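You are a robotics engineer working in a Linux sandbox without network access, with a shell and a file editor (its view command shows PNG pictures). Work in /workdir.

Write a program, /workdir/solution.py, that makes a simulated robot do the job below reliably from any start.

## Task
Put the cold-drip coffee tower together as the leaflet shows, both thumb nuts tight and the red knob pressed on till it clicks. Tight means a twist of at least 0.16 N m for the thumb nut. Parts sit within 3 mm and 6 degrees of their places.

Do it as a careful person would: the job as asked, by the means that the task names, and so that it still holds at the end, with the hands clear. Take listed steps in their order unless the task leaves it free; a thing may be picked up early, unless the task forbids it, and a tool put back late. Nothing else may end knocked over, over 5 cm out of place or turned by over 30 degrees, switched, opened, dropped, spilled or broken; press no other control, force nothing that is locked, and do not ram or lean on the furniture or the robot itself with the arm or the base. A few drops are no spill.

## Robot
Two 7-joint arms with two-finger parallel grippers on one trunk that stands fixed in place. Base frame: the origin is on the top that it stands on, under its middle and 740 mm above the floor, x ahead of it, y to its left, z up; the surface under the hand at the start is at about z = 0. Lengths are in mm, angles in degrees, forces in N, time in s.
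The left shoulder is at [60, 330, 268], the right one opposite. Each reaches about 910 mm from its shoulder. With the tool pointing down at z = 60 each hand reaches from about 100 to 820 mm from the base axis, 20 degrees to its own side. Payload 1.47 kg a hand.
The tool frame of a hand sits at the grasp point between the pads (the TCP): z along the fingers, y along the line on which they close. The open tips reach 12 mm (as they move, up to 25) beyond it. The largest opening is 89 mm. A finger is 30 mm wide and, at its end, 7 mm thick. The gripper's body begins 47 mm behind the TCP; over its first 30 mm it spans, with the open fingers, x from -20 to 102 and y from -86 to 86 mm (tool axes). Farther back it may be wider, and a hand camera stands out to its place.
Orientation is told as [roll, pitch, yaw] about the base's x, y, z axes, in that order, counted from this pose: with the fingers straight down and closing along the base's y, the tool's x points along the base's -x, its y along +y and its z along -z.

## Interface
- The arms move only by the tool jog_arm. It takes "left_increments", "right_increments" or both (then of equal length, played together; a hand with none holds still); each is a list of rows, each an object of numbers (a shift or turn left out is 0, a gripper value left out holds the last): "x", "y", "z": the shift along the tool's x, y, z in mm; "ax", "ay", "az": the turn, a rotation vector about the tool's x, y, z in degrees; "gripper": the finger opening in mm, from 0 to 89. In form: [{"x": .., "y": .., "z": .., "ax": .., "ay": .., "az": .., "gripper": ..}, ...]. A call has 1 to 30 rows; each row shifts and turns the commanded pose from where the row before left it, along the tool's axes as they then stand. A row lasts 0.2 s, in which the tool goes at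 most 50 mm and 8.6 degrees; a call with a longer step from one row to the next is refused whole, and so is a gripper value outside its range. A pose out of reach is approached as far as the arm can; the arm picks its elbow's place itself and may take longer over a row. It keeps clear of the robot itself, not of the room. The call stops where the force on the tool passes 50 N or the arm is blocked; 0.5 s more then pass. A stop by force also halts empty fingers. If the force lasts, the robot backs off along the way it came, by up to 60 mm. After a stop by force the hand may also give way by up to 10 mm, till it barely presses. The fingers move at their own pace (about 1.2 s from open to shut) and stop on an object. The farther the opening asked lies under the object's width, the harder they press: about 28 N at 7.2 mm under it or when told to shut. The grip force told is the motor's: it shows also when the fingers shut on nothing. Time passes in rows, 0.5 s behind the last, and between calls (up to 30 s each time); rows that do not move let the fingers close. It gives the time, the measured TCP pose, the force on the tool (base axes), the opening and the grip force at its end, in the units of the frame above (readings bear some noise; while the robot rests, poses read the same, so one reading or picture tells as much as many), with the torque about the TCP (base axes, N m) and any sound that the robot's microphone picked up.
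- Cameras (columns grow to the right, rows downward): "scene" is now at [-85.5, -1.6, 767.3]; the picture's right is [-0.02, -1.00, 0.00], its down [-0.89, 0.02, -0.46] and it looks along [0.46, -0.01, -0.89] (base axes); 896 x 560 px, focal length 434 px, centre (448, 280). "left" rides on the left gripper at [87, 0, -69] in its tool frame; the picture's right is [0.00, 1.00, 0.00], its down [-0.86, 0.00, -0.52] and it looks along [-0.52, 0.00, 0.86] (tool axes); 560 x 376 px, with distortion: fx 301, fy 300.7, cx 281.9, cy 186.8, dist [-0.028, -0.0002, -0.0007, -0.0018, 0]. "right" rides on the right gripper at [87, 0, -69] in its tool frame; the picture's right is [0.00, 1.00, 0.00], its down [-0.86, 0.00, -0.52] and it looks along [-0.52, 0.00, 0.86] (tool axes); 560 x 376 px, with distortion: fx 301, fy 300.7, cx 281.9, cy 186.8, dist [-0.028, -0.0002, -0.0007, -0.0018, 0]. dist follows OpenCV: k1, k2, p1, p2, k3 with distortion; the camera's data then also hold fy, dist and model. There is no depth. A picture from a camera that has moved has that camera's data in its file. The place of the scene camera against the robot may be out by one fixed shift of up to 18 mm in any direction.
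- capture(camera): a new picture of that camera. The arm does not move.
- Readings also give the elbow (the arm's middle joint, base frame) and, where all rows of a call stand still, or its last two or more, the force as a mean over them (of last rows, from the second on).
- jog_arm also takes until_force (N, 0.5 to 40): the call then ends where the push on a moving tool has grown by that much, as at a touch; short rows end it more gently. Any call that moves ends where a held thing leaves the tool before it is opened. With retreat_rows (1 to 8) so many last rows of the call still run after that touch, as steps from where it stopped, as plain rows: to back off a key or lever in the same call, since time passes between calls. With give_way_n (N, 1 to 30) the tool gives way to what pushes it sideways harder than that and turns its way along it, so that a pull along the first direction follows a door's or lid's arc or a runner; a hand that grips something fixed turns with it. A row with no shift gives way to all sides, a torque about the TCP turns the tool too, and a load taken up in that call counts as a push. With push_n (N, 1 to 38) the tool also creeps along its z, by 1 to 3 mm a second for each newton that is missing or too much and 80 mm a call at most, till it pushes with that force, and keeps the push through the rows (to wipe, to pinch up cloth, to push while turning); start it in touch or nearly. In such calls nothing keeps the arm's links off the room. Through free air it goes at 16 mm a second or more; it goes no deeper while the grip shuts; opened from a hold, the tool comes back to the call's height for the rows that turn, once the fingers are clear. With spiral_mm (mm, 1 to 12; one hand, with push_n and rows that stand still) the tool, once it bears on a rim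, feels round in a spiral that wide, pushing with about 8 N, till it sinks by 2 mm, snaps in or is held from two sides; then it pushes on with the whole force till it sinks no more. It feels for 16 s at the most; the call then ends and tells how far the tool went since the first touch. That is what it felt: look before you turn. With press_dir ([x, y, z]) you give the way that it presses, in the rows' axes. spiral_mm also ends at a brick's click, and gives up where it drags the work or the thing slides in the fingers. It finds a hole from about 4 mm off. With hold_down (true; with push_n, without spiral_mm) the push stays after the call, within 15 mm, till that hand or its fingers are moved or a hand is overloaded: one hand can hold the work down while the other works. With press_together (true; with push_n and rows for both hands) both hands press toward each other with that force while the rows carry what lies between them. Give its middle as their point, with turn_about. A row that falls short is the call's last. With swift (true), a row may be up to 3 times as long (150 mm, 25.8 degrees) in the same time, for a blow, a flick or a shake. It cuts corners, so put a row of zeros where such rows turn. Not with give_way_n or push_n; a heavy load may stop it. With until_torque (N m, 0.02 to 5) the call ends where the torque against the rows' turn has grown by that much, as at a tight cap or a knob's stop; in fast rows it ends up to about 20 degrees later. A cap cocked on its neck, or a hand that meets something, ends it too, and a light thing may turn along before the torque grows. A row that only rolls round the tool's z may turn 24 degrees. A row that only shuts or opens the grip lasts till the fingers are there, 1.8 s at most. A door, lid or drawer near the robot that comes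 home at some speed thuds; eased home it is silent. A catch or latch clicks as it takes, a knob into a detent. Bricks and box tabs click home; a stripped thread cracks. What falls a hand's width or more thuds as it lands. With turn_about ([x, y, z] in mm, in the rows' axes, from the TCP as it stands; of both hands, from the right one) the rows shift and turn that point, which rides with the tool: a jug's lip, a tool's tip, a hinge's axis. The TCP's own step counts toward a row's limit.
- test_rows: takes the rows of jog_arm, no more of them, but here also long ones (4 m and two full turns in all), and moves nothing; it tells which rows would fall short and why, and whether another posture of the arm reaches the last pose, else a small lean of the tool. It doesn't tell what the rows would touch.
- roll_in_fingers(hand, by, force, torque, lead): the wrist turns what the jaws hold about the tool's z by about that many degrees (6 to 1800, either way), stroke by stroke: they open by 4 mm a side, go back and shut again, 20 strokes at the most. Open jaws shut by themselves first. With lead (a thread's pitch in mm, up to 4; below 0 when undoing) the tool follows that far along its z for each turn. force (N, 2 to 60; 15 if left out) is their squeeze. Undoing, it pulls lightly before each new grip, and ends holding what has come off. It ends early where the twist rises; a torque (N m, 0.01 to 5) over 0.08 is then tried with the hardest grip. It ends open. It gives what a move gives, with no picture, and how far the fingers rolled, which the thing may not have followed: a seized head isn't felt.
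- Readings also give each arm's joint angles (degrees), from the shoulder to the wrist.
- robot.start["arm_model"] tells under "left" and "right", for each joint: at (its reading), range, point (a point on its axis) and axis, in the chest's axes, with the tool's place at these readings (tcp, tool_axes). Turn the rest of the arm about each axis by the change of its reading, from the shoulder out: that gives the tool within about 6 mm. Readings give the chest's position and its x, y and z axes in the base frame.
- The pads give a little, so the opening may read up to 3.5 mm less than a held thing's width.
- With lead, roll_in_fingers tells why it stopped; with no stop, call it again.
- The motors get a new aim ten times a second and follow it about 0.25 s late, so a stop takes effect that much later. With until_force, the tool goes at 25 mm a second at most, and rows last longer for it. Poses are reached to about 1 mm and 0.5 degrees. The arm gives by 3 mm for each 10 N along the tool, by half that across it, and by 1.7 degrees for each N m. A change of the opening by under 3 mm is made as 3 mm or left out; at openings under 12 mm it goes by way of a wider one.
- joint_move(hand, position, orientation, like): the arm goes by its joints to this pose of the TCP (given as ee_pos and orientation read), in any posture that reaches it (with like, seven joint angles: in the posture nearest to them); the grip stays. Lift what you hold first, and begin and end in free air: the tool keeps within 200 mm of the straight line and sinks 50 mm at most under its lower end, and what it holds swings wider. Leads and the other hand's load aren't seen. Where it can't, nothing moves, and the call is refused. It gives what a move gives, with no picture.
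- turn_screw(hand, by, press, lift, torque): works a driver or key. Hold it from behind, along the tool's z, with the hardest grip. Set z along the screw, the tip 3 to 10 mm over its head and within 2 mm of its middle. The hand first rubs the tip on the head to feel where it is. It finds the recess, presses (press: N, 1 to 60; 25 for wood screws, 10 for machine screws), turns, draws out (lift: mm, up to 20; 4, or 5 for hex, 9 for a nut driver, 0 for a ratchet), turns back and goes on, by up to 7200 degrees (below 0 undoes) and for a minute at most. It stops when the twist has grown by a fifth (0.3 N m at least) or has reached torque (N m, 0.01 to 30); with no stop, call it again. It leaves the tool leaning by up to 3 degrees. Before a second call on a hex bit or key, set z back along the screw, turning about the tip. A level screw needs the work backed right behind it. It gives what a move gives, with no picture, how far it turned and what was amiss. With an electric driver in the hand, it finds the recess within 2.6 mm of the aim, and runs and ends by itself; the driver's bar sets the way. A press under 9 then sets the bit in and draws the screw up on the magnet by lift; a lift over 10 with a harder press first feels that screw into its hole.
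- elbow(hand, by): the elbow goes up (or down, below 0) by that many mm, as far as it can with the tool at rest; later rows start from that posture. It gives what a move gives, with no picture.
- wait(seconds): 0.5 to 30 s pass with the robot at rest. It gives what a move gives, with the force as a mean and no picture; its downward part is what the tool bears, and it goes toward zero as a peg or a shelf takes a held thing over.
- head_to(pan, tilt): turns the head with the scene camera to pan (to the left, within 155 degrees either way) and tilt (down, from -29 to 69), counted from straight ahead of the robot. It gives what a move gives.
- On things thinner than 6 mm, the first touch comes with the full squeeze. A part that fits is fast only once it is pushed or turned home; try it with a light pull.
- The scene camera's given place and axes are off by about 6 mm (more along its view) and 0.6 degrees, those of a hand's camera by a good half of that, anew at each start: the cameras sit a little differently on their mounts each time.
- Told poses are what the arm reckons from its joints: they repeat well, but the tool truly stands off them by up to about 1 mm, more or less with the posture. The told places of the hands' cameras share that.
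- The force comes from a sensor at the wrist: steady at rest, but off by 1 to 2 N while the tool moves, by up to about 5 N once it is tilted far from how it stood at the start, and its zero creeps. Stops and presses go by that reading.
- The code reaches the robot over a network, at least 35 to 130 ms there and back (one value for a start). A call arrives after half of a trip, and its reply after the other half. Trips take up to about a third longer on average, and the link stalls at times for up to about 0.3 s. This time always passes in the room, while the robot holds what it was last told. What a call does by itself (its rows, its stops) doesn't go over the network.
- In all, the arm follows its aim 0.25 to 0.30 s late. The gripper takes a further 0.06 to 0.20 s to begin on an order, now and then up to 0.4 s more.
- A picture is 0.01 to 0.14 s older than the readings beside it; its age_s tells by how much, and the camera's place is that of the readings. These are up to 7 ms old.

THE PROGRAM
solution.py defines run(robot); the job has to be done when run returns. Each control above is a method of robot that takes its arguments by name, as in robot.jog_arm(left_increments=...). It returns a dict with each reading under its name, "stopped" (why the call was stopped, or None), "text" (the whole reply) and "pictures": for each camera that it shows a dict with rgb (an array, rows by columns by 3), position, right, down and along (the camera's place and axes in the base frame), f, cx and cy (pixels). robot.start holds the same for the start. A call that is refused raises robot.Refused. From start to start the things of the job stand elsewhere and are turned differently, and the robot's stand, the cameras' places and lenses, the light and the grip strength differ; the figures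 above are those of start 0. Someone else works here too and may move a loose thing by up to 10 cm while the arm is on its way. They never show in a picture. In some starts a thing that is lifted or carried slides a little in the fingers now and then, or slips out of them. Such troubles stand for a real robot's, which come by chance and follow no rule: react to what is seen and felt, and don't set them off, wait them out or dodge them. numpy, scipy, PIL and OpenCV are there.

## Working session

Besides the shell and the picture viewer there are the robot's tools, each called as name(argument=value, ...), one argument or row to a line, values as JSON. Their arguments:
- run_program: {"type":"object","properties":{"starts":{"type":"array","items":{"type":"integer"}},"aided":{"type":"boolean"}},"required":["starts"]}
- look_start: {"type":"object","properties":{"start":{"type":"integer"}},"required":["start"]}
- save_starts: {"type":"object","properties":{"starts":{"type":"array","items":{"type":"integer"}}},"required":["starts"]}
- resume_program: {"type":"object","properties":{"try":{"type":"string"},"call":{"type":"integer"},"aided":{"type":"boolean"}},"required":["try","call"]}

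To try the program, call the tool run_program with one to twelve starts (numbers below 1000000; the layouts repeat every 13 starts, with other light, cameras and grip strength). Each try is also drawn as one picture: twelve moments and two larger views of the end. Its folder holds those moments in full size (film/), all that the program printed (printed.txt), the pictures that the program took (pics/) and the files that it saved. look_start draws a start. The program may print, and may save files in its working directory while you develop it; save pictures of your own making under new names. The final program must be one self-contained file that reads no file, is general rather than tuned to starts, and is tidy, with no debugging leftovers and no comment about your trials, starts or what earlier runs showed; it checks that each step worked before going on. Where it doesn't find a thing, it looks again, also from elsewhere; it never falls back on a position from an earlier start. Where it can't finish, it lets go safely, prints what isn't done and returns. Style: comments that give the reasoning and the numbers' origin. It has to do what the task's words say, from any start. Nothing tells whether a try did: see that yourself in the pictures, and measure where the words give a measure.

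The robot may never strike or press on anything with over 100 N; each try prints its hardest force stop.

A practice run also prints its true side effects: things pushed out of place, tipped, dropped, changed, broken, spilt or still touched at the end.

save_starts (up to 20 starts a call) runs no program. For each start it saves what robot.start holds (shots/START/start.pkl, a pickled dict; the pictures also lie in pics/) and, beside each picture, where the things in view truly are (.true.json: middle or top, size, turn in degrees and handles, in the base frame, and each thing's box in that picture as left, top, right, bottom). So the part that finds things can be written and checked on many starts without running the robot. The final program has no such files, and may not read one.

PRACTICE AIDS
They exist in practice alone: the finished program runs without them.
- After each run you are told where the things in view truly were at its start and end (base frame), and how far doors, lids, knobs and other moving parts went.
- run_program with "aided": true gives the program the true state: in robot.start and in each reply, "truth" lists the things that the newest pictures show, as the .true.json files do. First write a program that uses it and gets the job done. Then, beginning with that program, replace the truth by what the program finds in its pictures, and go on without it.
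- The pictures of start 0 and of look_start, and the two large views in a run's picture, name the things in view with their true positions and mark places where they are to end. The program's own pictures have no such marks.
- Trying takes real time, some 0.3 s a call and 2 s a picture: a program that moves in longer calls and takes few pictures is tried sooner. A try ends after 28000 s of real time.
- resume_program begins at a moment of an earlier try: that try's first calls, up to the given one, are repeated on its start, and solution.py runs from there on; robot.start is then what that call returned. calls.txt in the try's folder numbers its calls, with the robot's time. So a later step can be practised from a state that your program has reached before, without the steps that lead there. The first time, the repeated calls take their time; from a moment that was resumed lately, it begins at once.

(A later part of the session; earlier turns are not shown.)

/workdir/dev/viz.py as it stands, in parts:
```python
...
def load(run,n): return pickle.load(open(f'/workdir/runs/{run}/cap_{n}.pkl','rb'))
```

View /workdir/runs/036_start313/film.png

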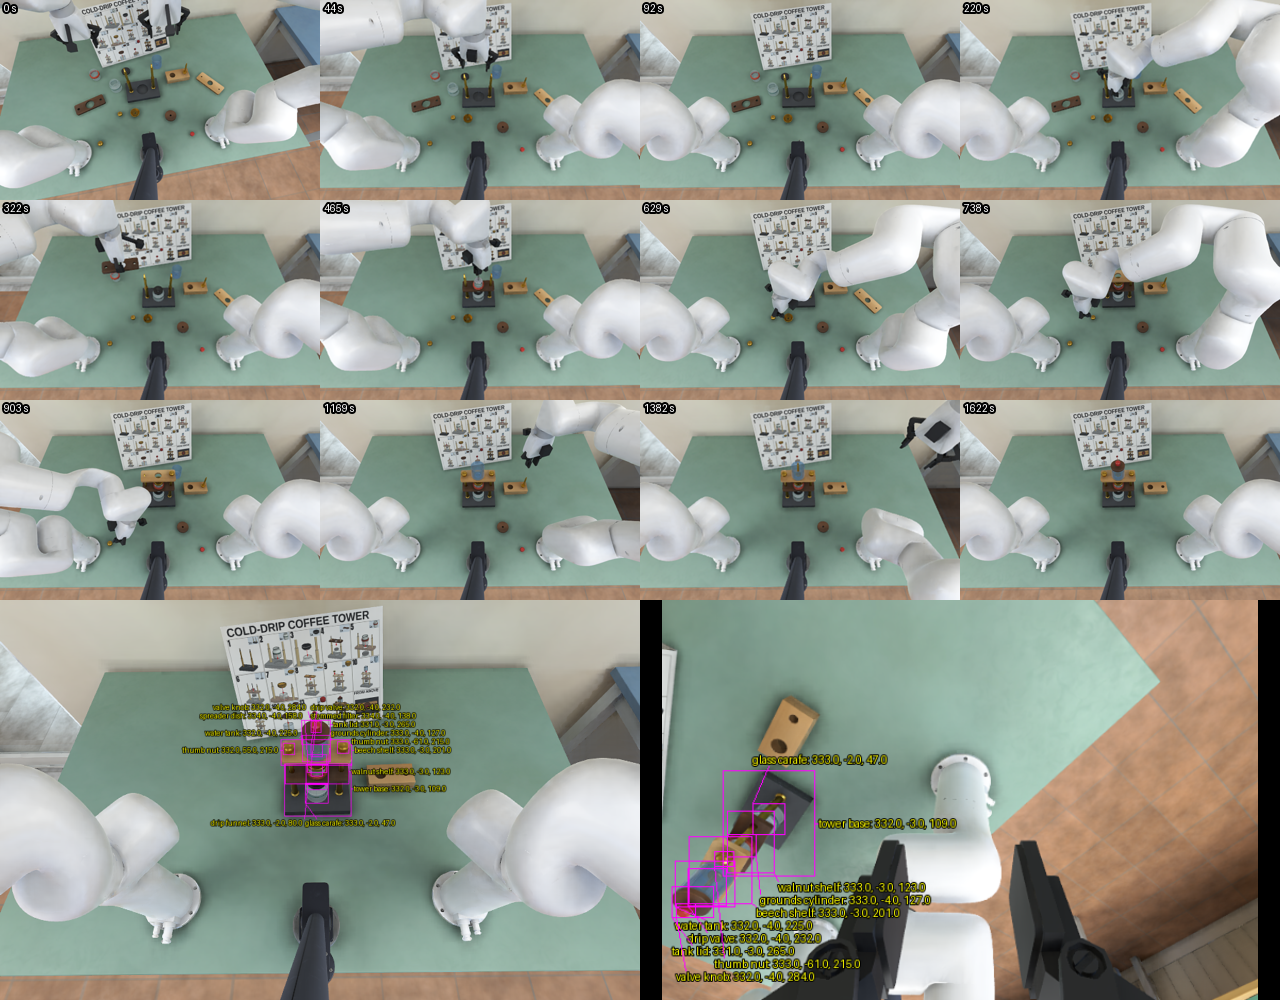

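```bash
cd /workdir && sed -n '/def tighten/,/def press/p' solution.py | head -120; grep -n "def " solution.py | sed -n '/19[0-9][0-9]/,$p' | head -60
```

```text
    def tighten(self, step):
        """Runs a nut down in strokes of the wrist, and pulls it up past the torque that is asked."""
        nut = self.tower[-1]
        # The fingertips stay 5 mm over the shelf, and have the knurl at any height of the nut.
        p = flat(self.seat_of(step).p) + (NUT_DOWN + 5 + tip_reach(step.width)) * UP
        for arm in self.arms_for(p):
            turns = [tool_axes(bearing(p - arm.shoulder) + twist) for twist in np.linspace(STROKE, -STROKE, 12)]
            if self.way_gap(arm, [(p, R) for R in turns], hand_points(step.width + 10), self.tower) > 3:
                break
        else:
            raise Trouble("no hand has room to turn the nut")
        R = turns[0]
        arm.grip(step.width + 10)
        self.travel(arm, p + 30 * UP, R)
        self.find_tower(self.look(arm))
        p[:2] = self.seat_of(step).p[:2]
        arm.go([(p + 30 * UP, R)])
        try:
            arm.go([(p + 4 * UP, R)], step=5, touch=TOUCH)
            down = False
            # The nut goes down in six turns, or eight strokes.
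            for stroke in range(16):
                arm.move([(p + (2, 2, 4), R), (p, R)], rest=2)
                if not down:
                    arm.grip(step.width - 10)
                    if arm.opening < step.width - 3.5:
                        raise Trouble("the nut isn't on its post")
                    # The thread's lead is 1 mm a turn; running free, the nut takes under 0.05 N m.
                    down = arm.roll(2 * STROKE, sink=2 * STROKE / 360, torque=0.1)
                elif self.pull_up(arm, step.width):
                    break
                arm.grip(step.width + 10)
                arm.roll(arm.polar(*arm.pose)[2] - STROKE)
            else:
                raise Trouble("the nut doesn't come tight")
        finally:
            arm.grip(step.width + 10)
            arm.shift(30 * UP, step=10)
        view, nut.p = self.look(arm), flat(p) + NUT_DOWN * UP
        found, raised = (fit([(t, (1, 1, 0.5, 0.5, 0.5, 0))], [view], self.things(nut), reaches=(4, 3, 2, 2))[0]
                         for t in (nut, nut.moved(nut.p + 5 * UP)))
        # One that stopped early may be cross-threaded, or was part of the way down already.
        if stroke < 6 and found <= raised:
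            raise Trouble("the nut isn't down on the shelf")

    def press_on(self):
1924:    def find_tower(self, view, but=()):
1937:    def measure(self, step, arm, close=True):
1953:    def line_up(self, arm, goal, above):
1968:    def aim_at_seat(self, step, arm, camera, above, aside=0.0):
1978:    def ease_in(self, step, arm):
1983:    def lower(self, step, arm, force):
1987:    def insert(self, step, arm, camera):
2011:    def slip_on(self, step, arm, camera):
2025:    def sits_right(self, part, step):
2033:    def place(self, step, arm):
2064:    def arms_for(self, spot):
2068:    def pull_up(self, arm, width):
2081:    def tighten(self, step):
2126:    def press_on(self):
2160:    def __init__(self, robot):
2165:    def round_about(self, spot):
2176:    def examine(self, kind, spot):
2202:    def likely_spots(self, kind):
2219:    def find_fallen(self, kind, last):
2232:    def find_base(self):
2248:    def take_stock(self, troubles):
2279:    def advance(self, step):
2299:    def prepare(self):
2309:    def build(self):
2325:    def stand_clear(self):
2342:def run(robot):
```

```bash
cd /workdir && sed -n 2064,2080p solution.py; sed -n 2126,2158p solution.py; sed -n 2279,2348p solution.py; cat runs/036_start313/printed.txt; tail -n 5 runs/036_start313/calls.txt | cut -c1-300; grep -n -i "torque\|click" runs/036_start313/calls.txt | tail -n 12 | cut -c1-260; ls runs/036_start313/pics | tail -n 6
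```

```text
    def arms_for(self, spot):
        """The arm that is out already first, else the one that reaches the spot with more ease."""
        return sorted(self.arms, key=lambda arm: (arm.is_parked, abs(length(flat(spot) - arm.shoulder) - 430)))

    def pull_up(self, arm, width):
        """Turns a nut that is down against the shelf, and tells whether the wrist felt 0.18 N m:
        the 0.16 that are asked and the reading's noise. The pads slip at about 0.25 N m,
        so turning on over two more of the nut's twelve corners can't strip the thread."""
        arm.order("wait", seconds=0.5)
        zero = arm.reading("wrist_torque")[2]
        arm.grip(width - 10)
        # Shutting on the corners twists the wrist by itself, and the stop counts from there.
        twist = arm.reading("wrist_torque")[2] - zero
        felt = arm.roll(150, step=5.2, torque=float(np.clip(0.18 - twist, 0.05, 0.4)))
        arm.roll(65, step=5)
        return felt

    def press_on(self):
        """Presses on the knob with the shut fingers, harder and harder, till it clicks."""
        knob = self.tower[-1]
        top = knob.p + (knob.height + tip_reach(0)) * UP
        for arm, twist in itertools.product(self.arms_for(top), (0, 45, -45, 90, -90)):
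            R = tool_axes(bearing(top - arm.shoulder) + twist)
            if self.way_gap(arm, [(top + 5 * UP, R)], hand_points(0), [knob]) > 8:
                break
        else:
            raise Trouble("no hand has room over the knob")
        self.travel(arm, top + 30 * UP, R)
        arm.grip(0)
        try:
            for force in (18, 28, 38, None):
                arm.go([(top + 8 * UP, R)], step=5)
                arm.move([(top - 8 * UP, R)], step=1.5, touch=TOUCH)
                if force:
                    # Under load the arm drifts sideways; giving way spares the tower that.
                    arm.press(force, rows=12, give_way_n=3)
                else:
                    # Push fits take up to 45 N, more than can be asked for: this ends at the robot's own 50 N.
                    arm.shift(-32 * UP, step=1.2)
                if "snap" in self.link.sounds:
                    return
        finally:
            arm.go([(top + 40 * UP, R)], step=15)
        raise Trouble("the knob doesn't click")


# ---------------------------------------------------------------- the whole job

class Job(Builder):
    """Follows the leaflet step by step, and takes stock anew whenever something goes wrong."""
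    def advance(self, step):
        """Does the next thing toward a step, and tells whether the step is finished."""
        self.at_tower = False
        for kind, last in list(self.fallen.items()):
            self.find_fallen(kind, last)
            del self.fallen[kind]
        if len(self.tower) - 1 == self.done:
            self.link.sounds.clear()
            arm = self.fetch(step)
            if not arm:
                return False
            self.at_tower = True
            self.place(step, arm)
        self.at_tower = True
        if step.kind == "nut":
            self.tighten(step)
        if step.kind == "knob" and "snap" not in self.link.sounds:
            self.press_on()
        return True

    def prepare(self):
        """Gets its bearings, afresh if that fails. Tells whether it has them."""
        for _ in range(3):
            try:
                self.get_bearings()
                return True
            except Trouble as trouble:
                print(f"Looking round: {trouble}.")
        return False

    def build(self):
        """Goes through the steps; it gives up on one after eight troubles or sixteen grasps."""
        troubles, troubled = collections.Counter(), False
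        while self.done < len(STEPS) and troubles[self.done] < 8 and sum(self.tried.values()) < 16:
            try:
                if troubled:
                    self.take_stock(troubles[self.done])
                    troubled = False
                if self.advance(STEPS[self.done]):
                    self.done += 1
                    self.tried.clear()
            except Trouble as trouble:
                print(f"At the {STEPS[self.done].kind}: {trouble}.")
                troubles[self.done] += 1
                troubled = True

    def stand_clear(self):
        """Sets down what a hand still holds, if need be right under it, and parks both hands."""
        for arm in sorted(self.arms, key=lambda arm: arm.is_parked):
            with contextlib.suppress(Trouble):
                if arm.held:
                    self.put_down(arm)
            with contextlib.suppress(Trouble):
                if arm.held:
                    arm.shift(-arm.pose[0][2] * UP, step=5, touch=TOUCH)
                    arm.let_go(arm.grasp.width + 12)
                    arm.shift(60 * UP, step=15)
            try:
                self.park(arm)
            except Trouble as trouble:
                print(f"Not parked: {trouble}.")


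def run(robot):
    job = Job(robot)
    if job.prepare():
        job.build()
    job.stand_clear()
    left = [step.kind for step in STEPS[job.done:]]
    print(f"Not done: {', '.join(left)}." if left else "The tower is built, both nuts are tight and the knob has clicked.")
At the dish: the dish slipped out of the fingers.
At the valve: the valve slipped out of the fingers.
At the lid: the lid slipped out of the fingers.
The tower is built, both nuts are tight and the knob has clicked.
839 1614.8 s jog_arm
840 1616.0 s jog_arm
841 1617.7 s joint_move
842 1620.0 s joint_move
843 1621.5 s joint_move
865_left.json
865_left.png
869_left.json
869_left.png
875_left.json
875_left.png
```

```bash
cd /workdir && for r in runs/036_start*; do cmp -s $r/solution.py solution.py && echo "$r same file"; done; grep -n -i "truth\|aided\|open(\|pickle\|imwrite\|np.save\|np.load\|trial\|practice\|debug\|start [0-9]\|earlier run" solution.py; sed -n 1,40p solution.py; python3 -m pyflakes solution.py 2>&1 | head
```

```text
runs/036_start308 same file
runs/036_start309 same file
runs/036_start310 same file
runs/036_start311 same file
runs/036_start312 same file
runs/036_start313 same file
runs/036_start314 same file
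runs/036_start315 same file
runs/036_start316 same file
runs/036_start317 same file
runs/036_start318 same file
runs/036_start319 same file
"""Assembles the cold-drip coffee tower in the leaflet's order.

The parts are known by colour and shape. The cameras are trued on the tower's
base; then each part is found on the table, gripped from a side that leaves
room, and lined up over its seat from a picture that shows both. It is lowered
by feel, and looked at once more. The nuts are turned till the wrist feels the
torque, and the knob is pressed till the microphone hears it snap.

Whenever a check fails, the hands are freed and the table is looked over again;
a part that was moved or has fallen is found, stood up if need be, and taken anew.

Lengths are in mm, angles in degrees, places in the robot's base frame.
"""

import collections
import contextlib
import functools
import itertools

import cv2
import numpy as np
from scipy.spatial import ConvexHull
from scipy.spatial.transform import Rotation

UP = np.array([0.0, 0.0, 1.0])
DOWN = np.diag([-1.0, 1.0, -1.0])  # the tool's axes at roll = pitch = yaw = 0
SEE_THROUGH = ("glass", "blue")
BLIND = ("nut", "knob")  # small parts with a blind hole in the foot, which hides the pin that they go on


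def heading(degrees):
    a = np.radians(degrees)
    return np.stack([np.cos(a), np.sin(a), np.zeros_like(a)], -1)


def bearing(v):
    return float(np.degrees(np.arctan2(v[1], v[0])))


def wrap(degrees, period=360):
python3.13: No module named pyflakes
```

```bash
cd /workdir && cat > tmp/ends036.py <<'E'
import glob, json, numpy as np, cv2
bases={308:(290,0),309:(321,93),315:(500,71),318:(324,-56)}
rows=[]
for s,(bx,by) in bases.items():
    best=[]
    files=sorted(glob.glob(f'runs/036_start{s}/pics/*_left.json')+glob.glob(f'runs/036_start{s}/pics/*_right.json'))
    for f in files:
        c=json.load(open(f))
        d=np.array([bx,by,150.])-np.array(c['position'])
        z=d@np.array(c['along'])
        if z<60 or np.linalg.norm(d)>260: continue
        fx=c.get('f',c.get('fx'))
        u=c['cx']+fx*(d@np.array(c['right']))/z; v=c['cy']+fx*(d@np.array(c['down']))/z
        if 60<u<500 and 60<v<320: best.append((f,u,v,z))
    n=len(best)
    pick=[best[int(n*q)] for q in (0.33,0.39,0.45,0.51,0.57,0.63)]
    tiles=[]
    for f,u,v,z in pick:
        im=cv2.imread(f.replace('.json','.png'))
        h=int(60*301/z)
        t=cv2.resize(cv2.getRectSubPix(im,(2*h,2*h),(u,v)),(220,220),interpolation=cv2.INTER_CUBIC)
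        cv2.putText(t,f'{s} {f.split("/")[-1][:3]}',(3,14),0,0.45,(0,255,255),1)
        tiles.append(t)
    rows.append(np.hstack(tiles))
cv2.imwrite('tmp/filters036.png',np.vstack(rows))
E
python3 tmp/ends036.py
```

```text
(no output)
```

View /workdir/tmp/filters036.png

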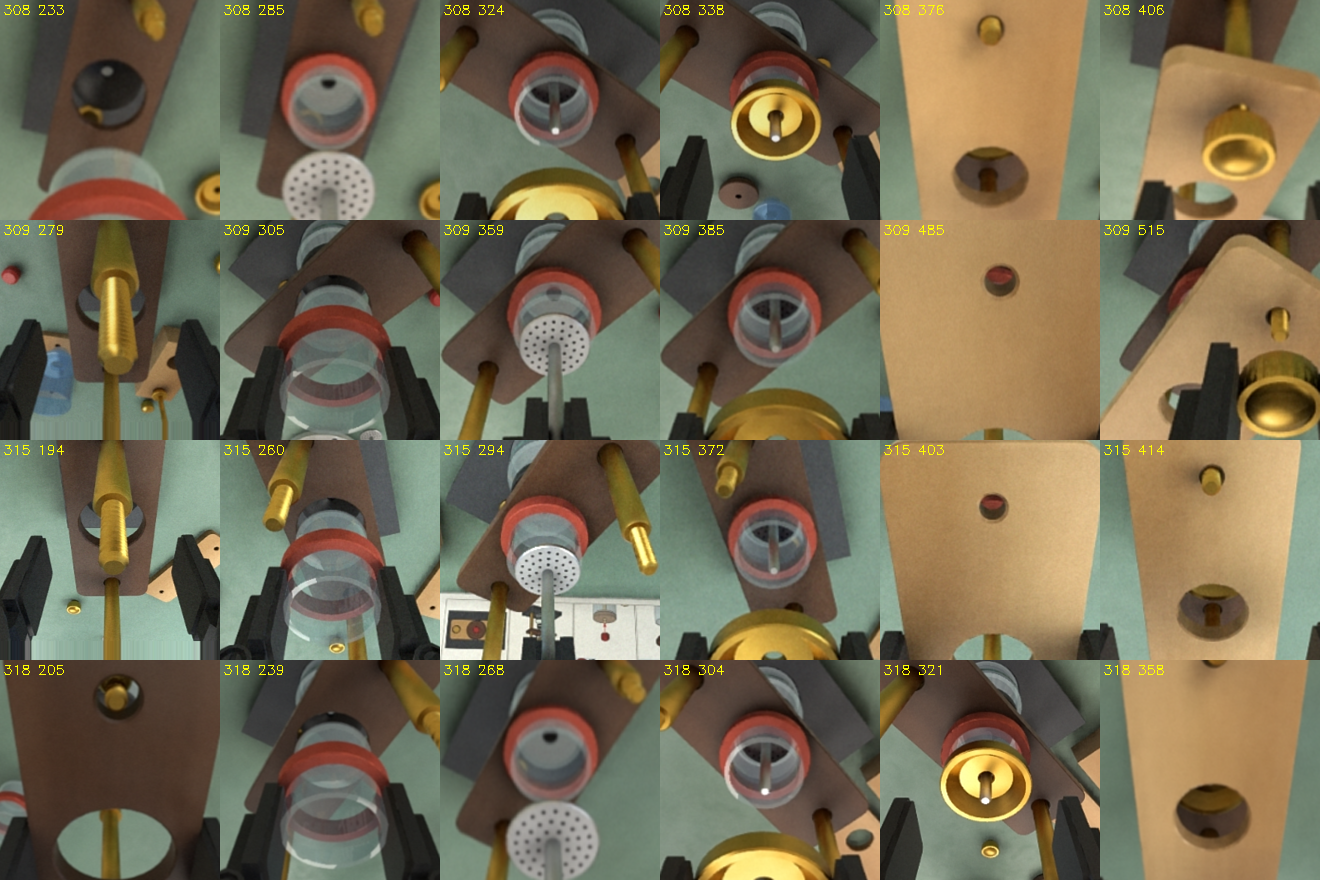

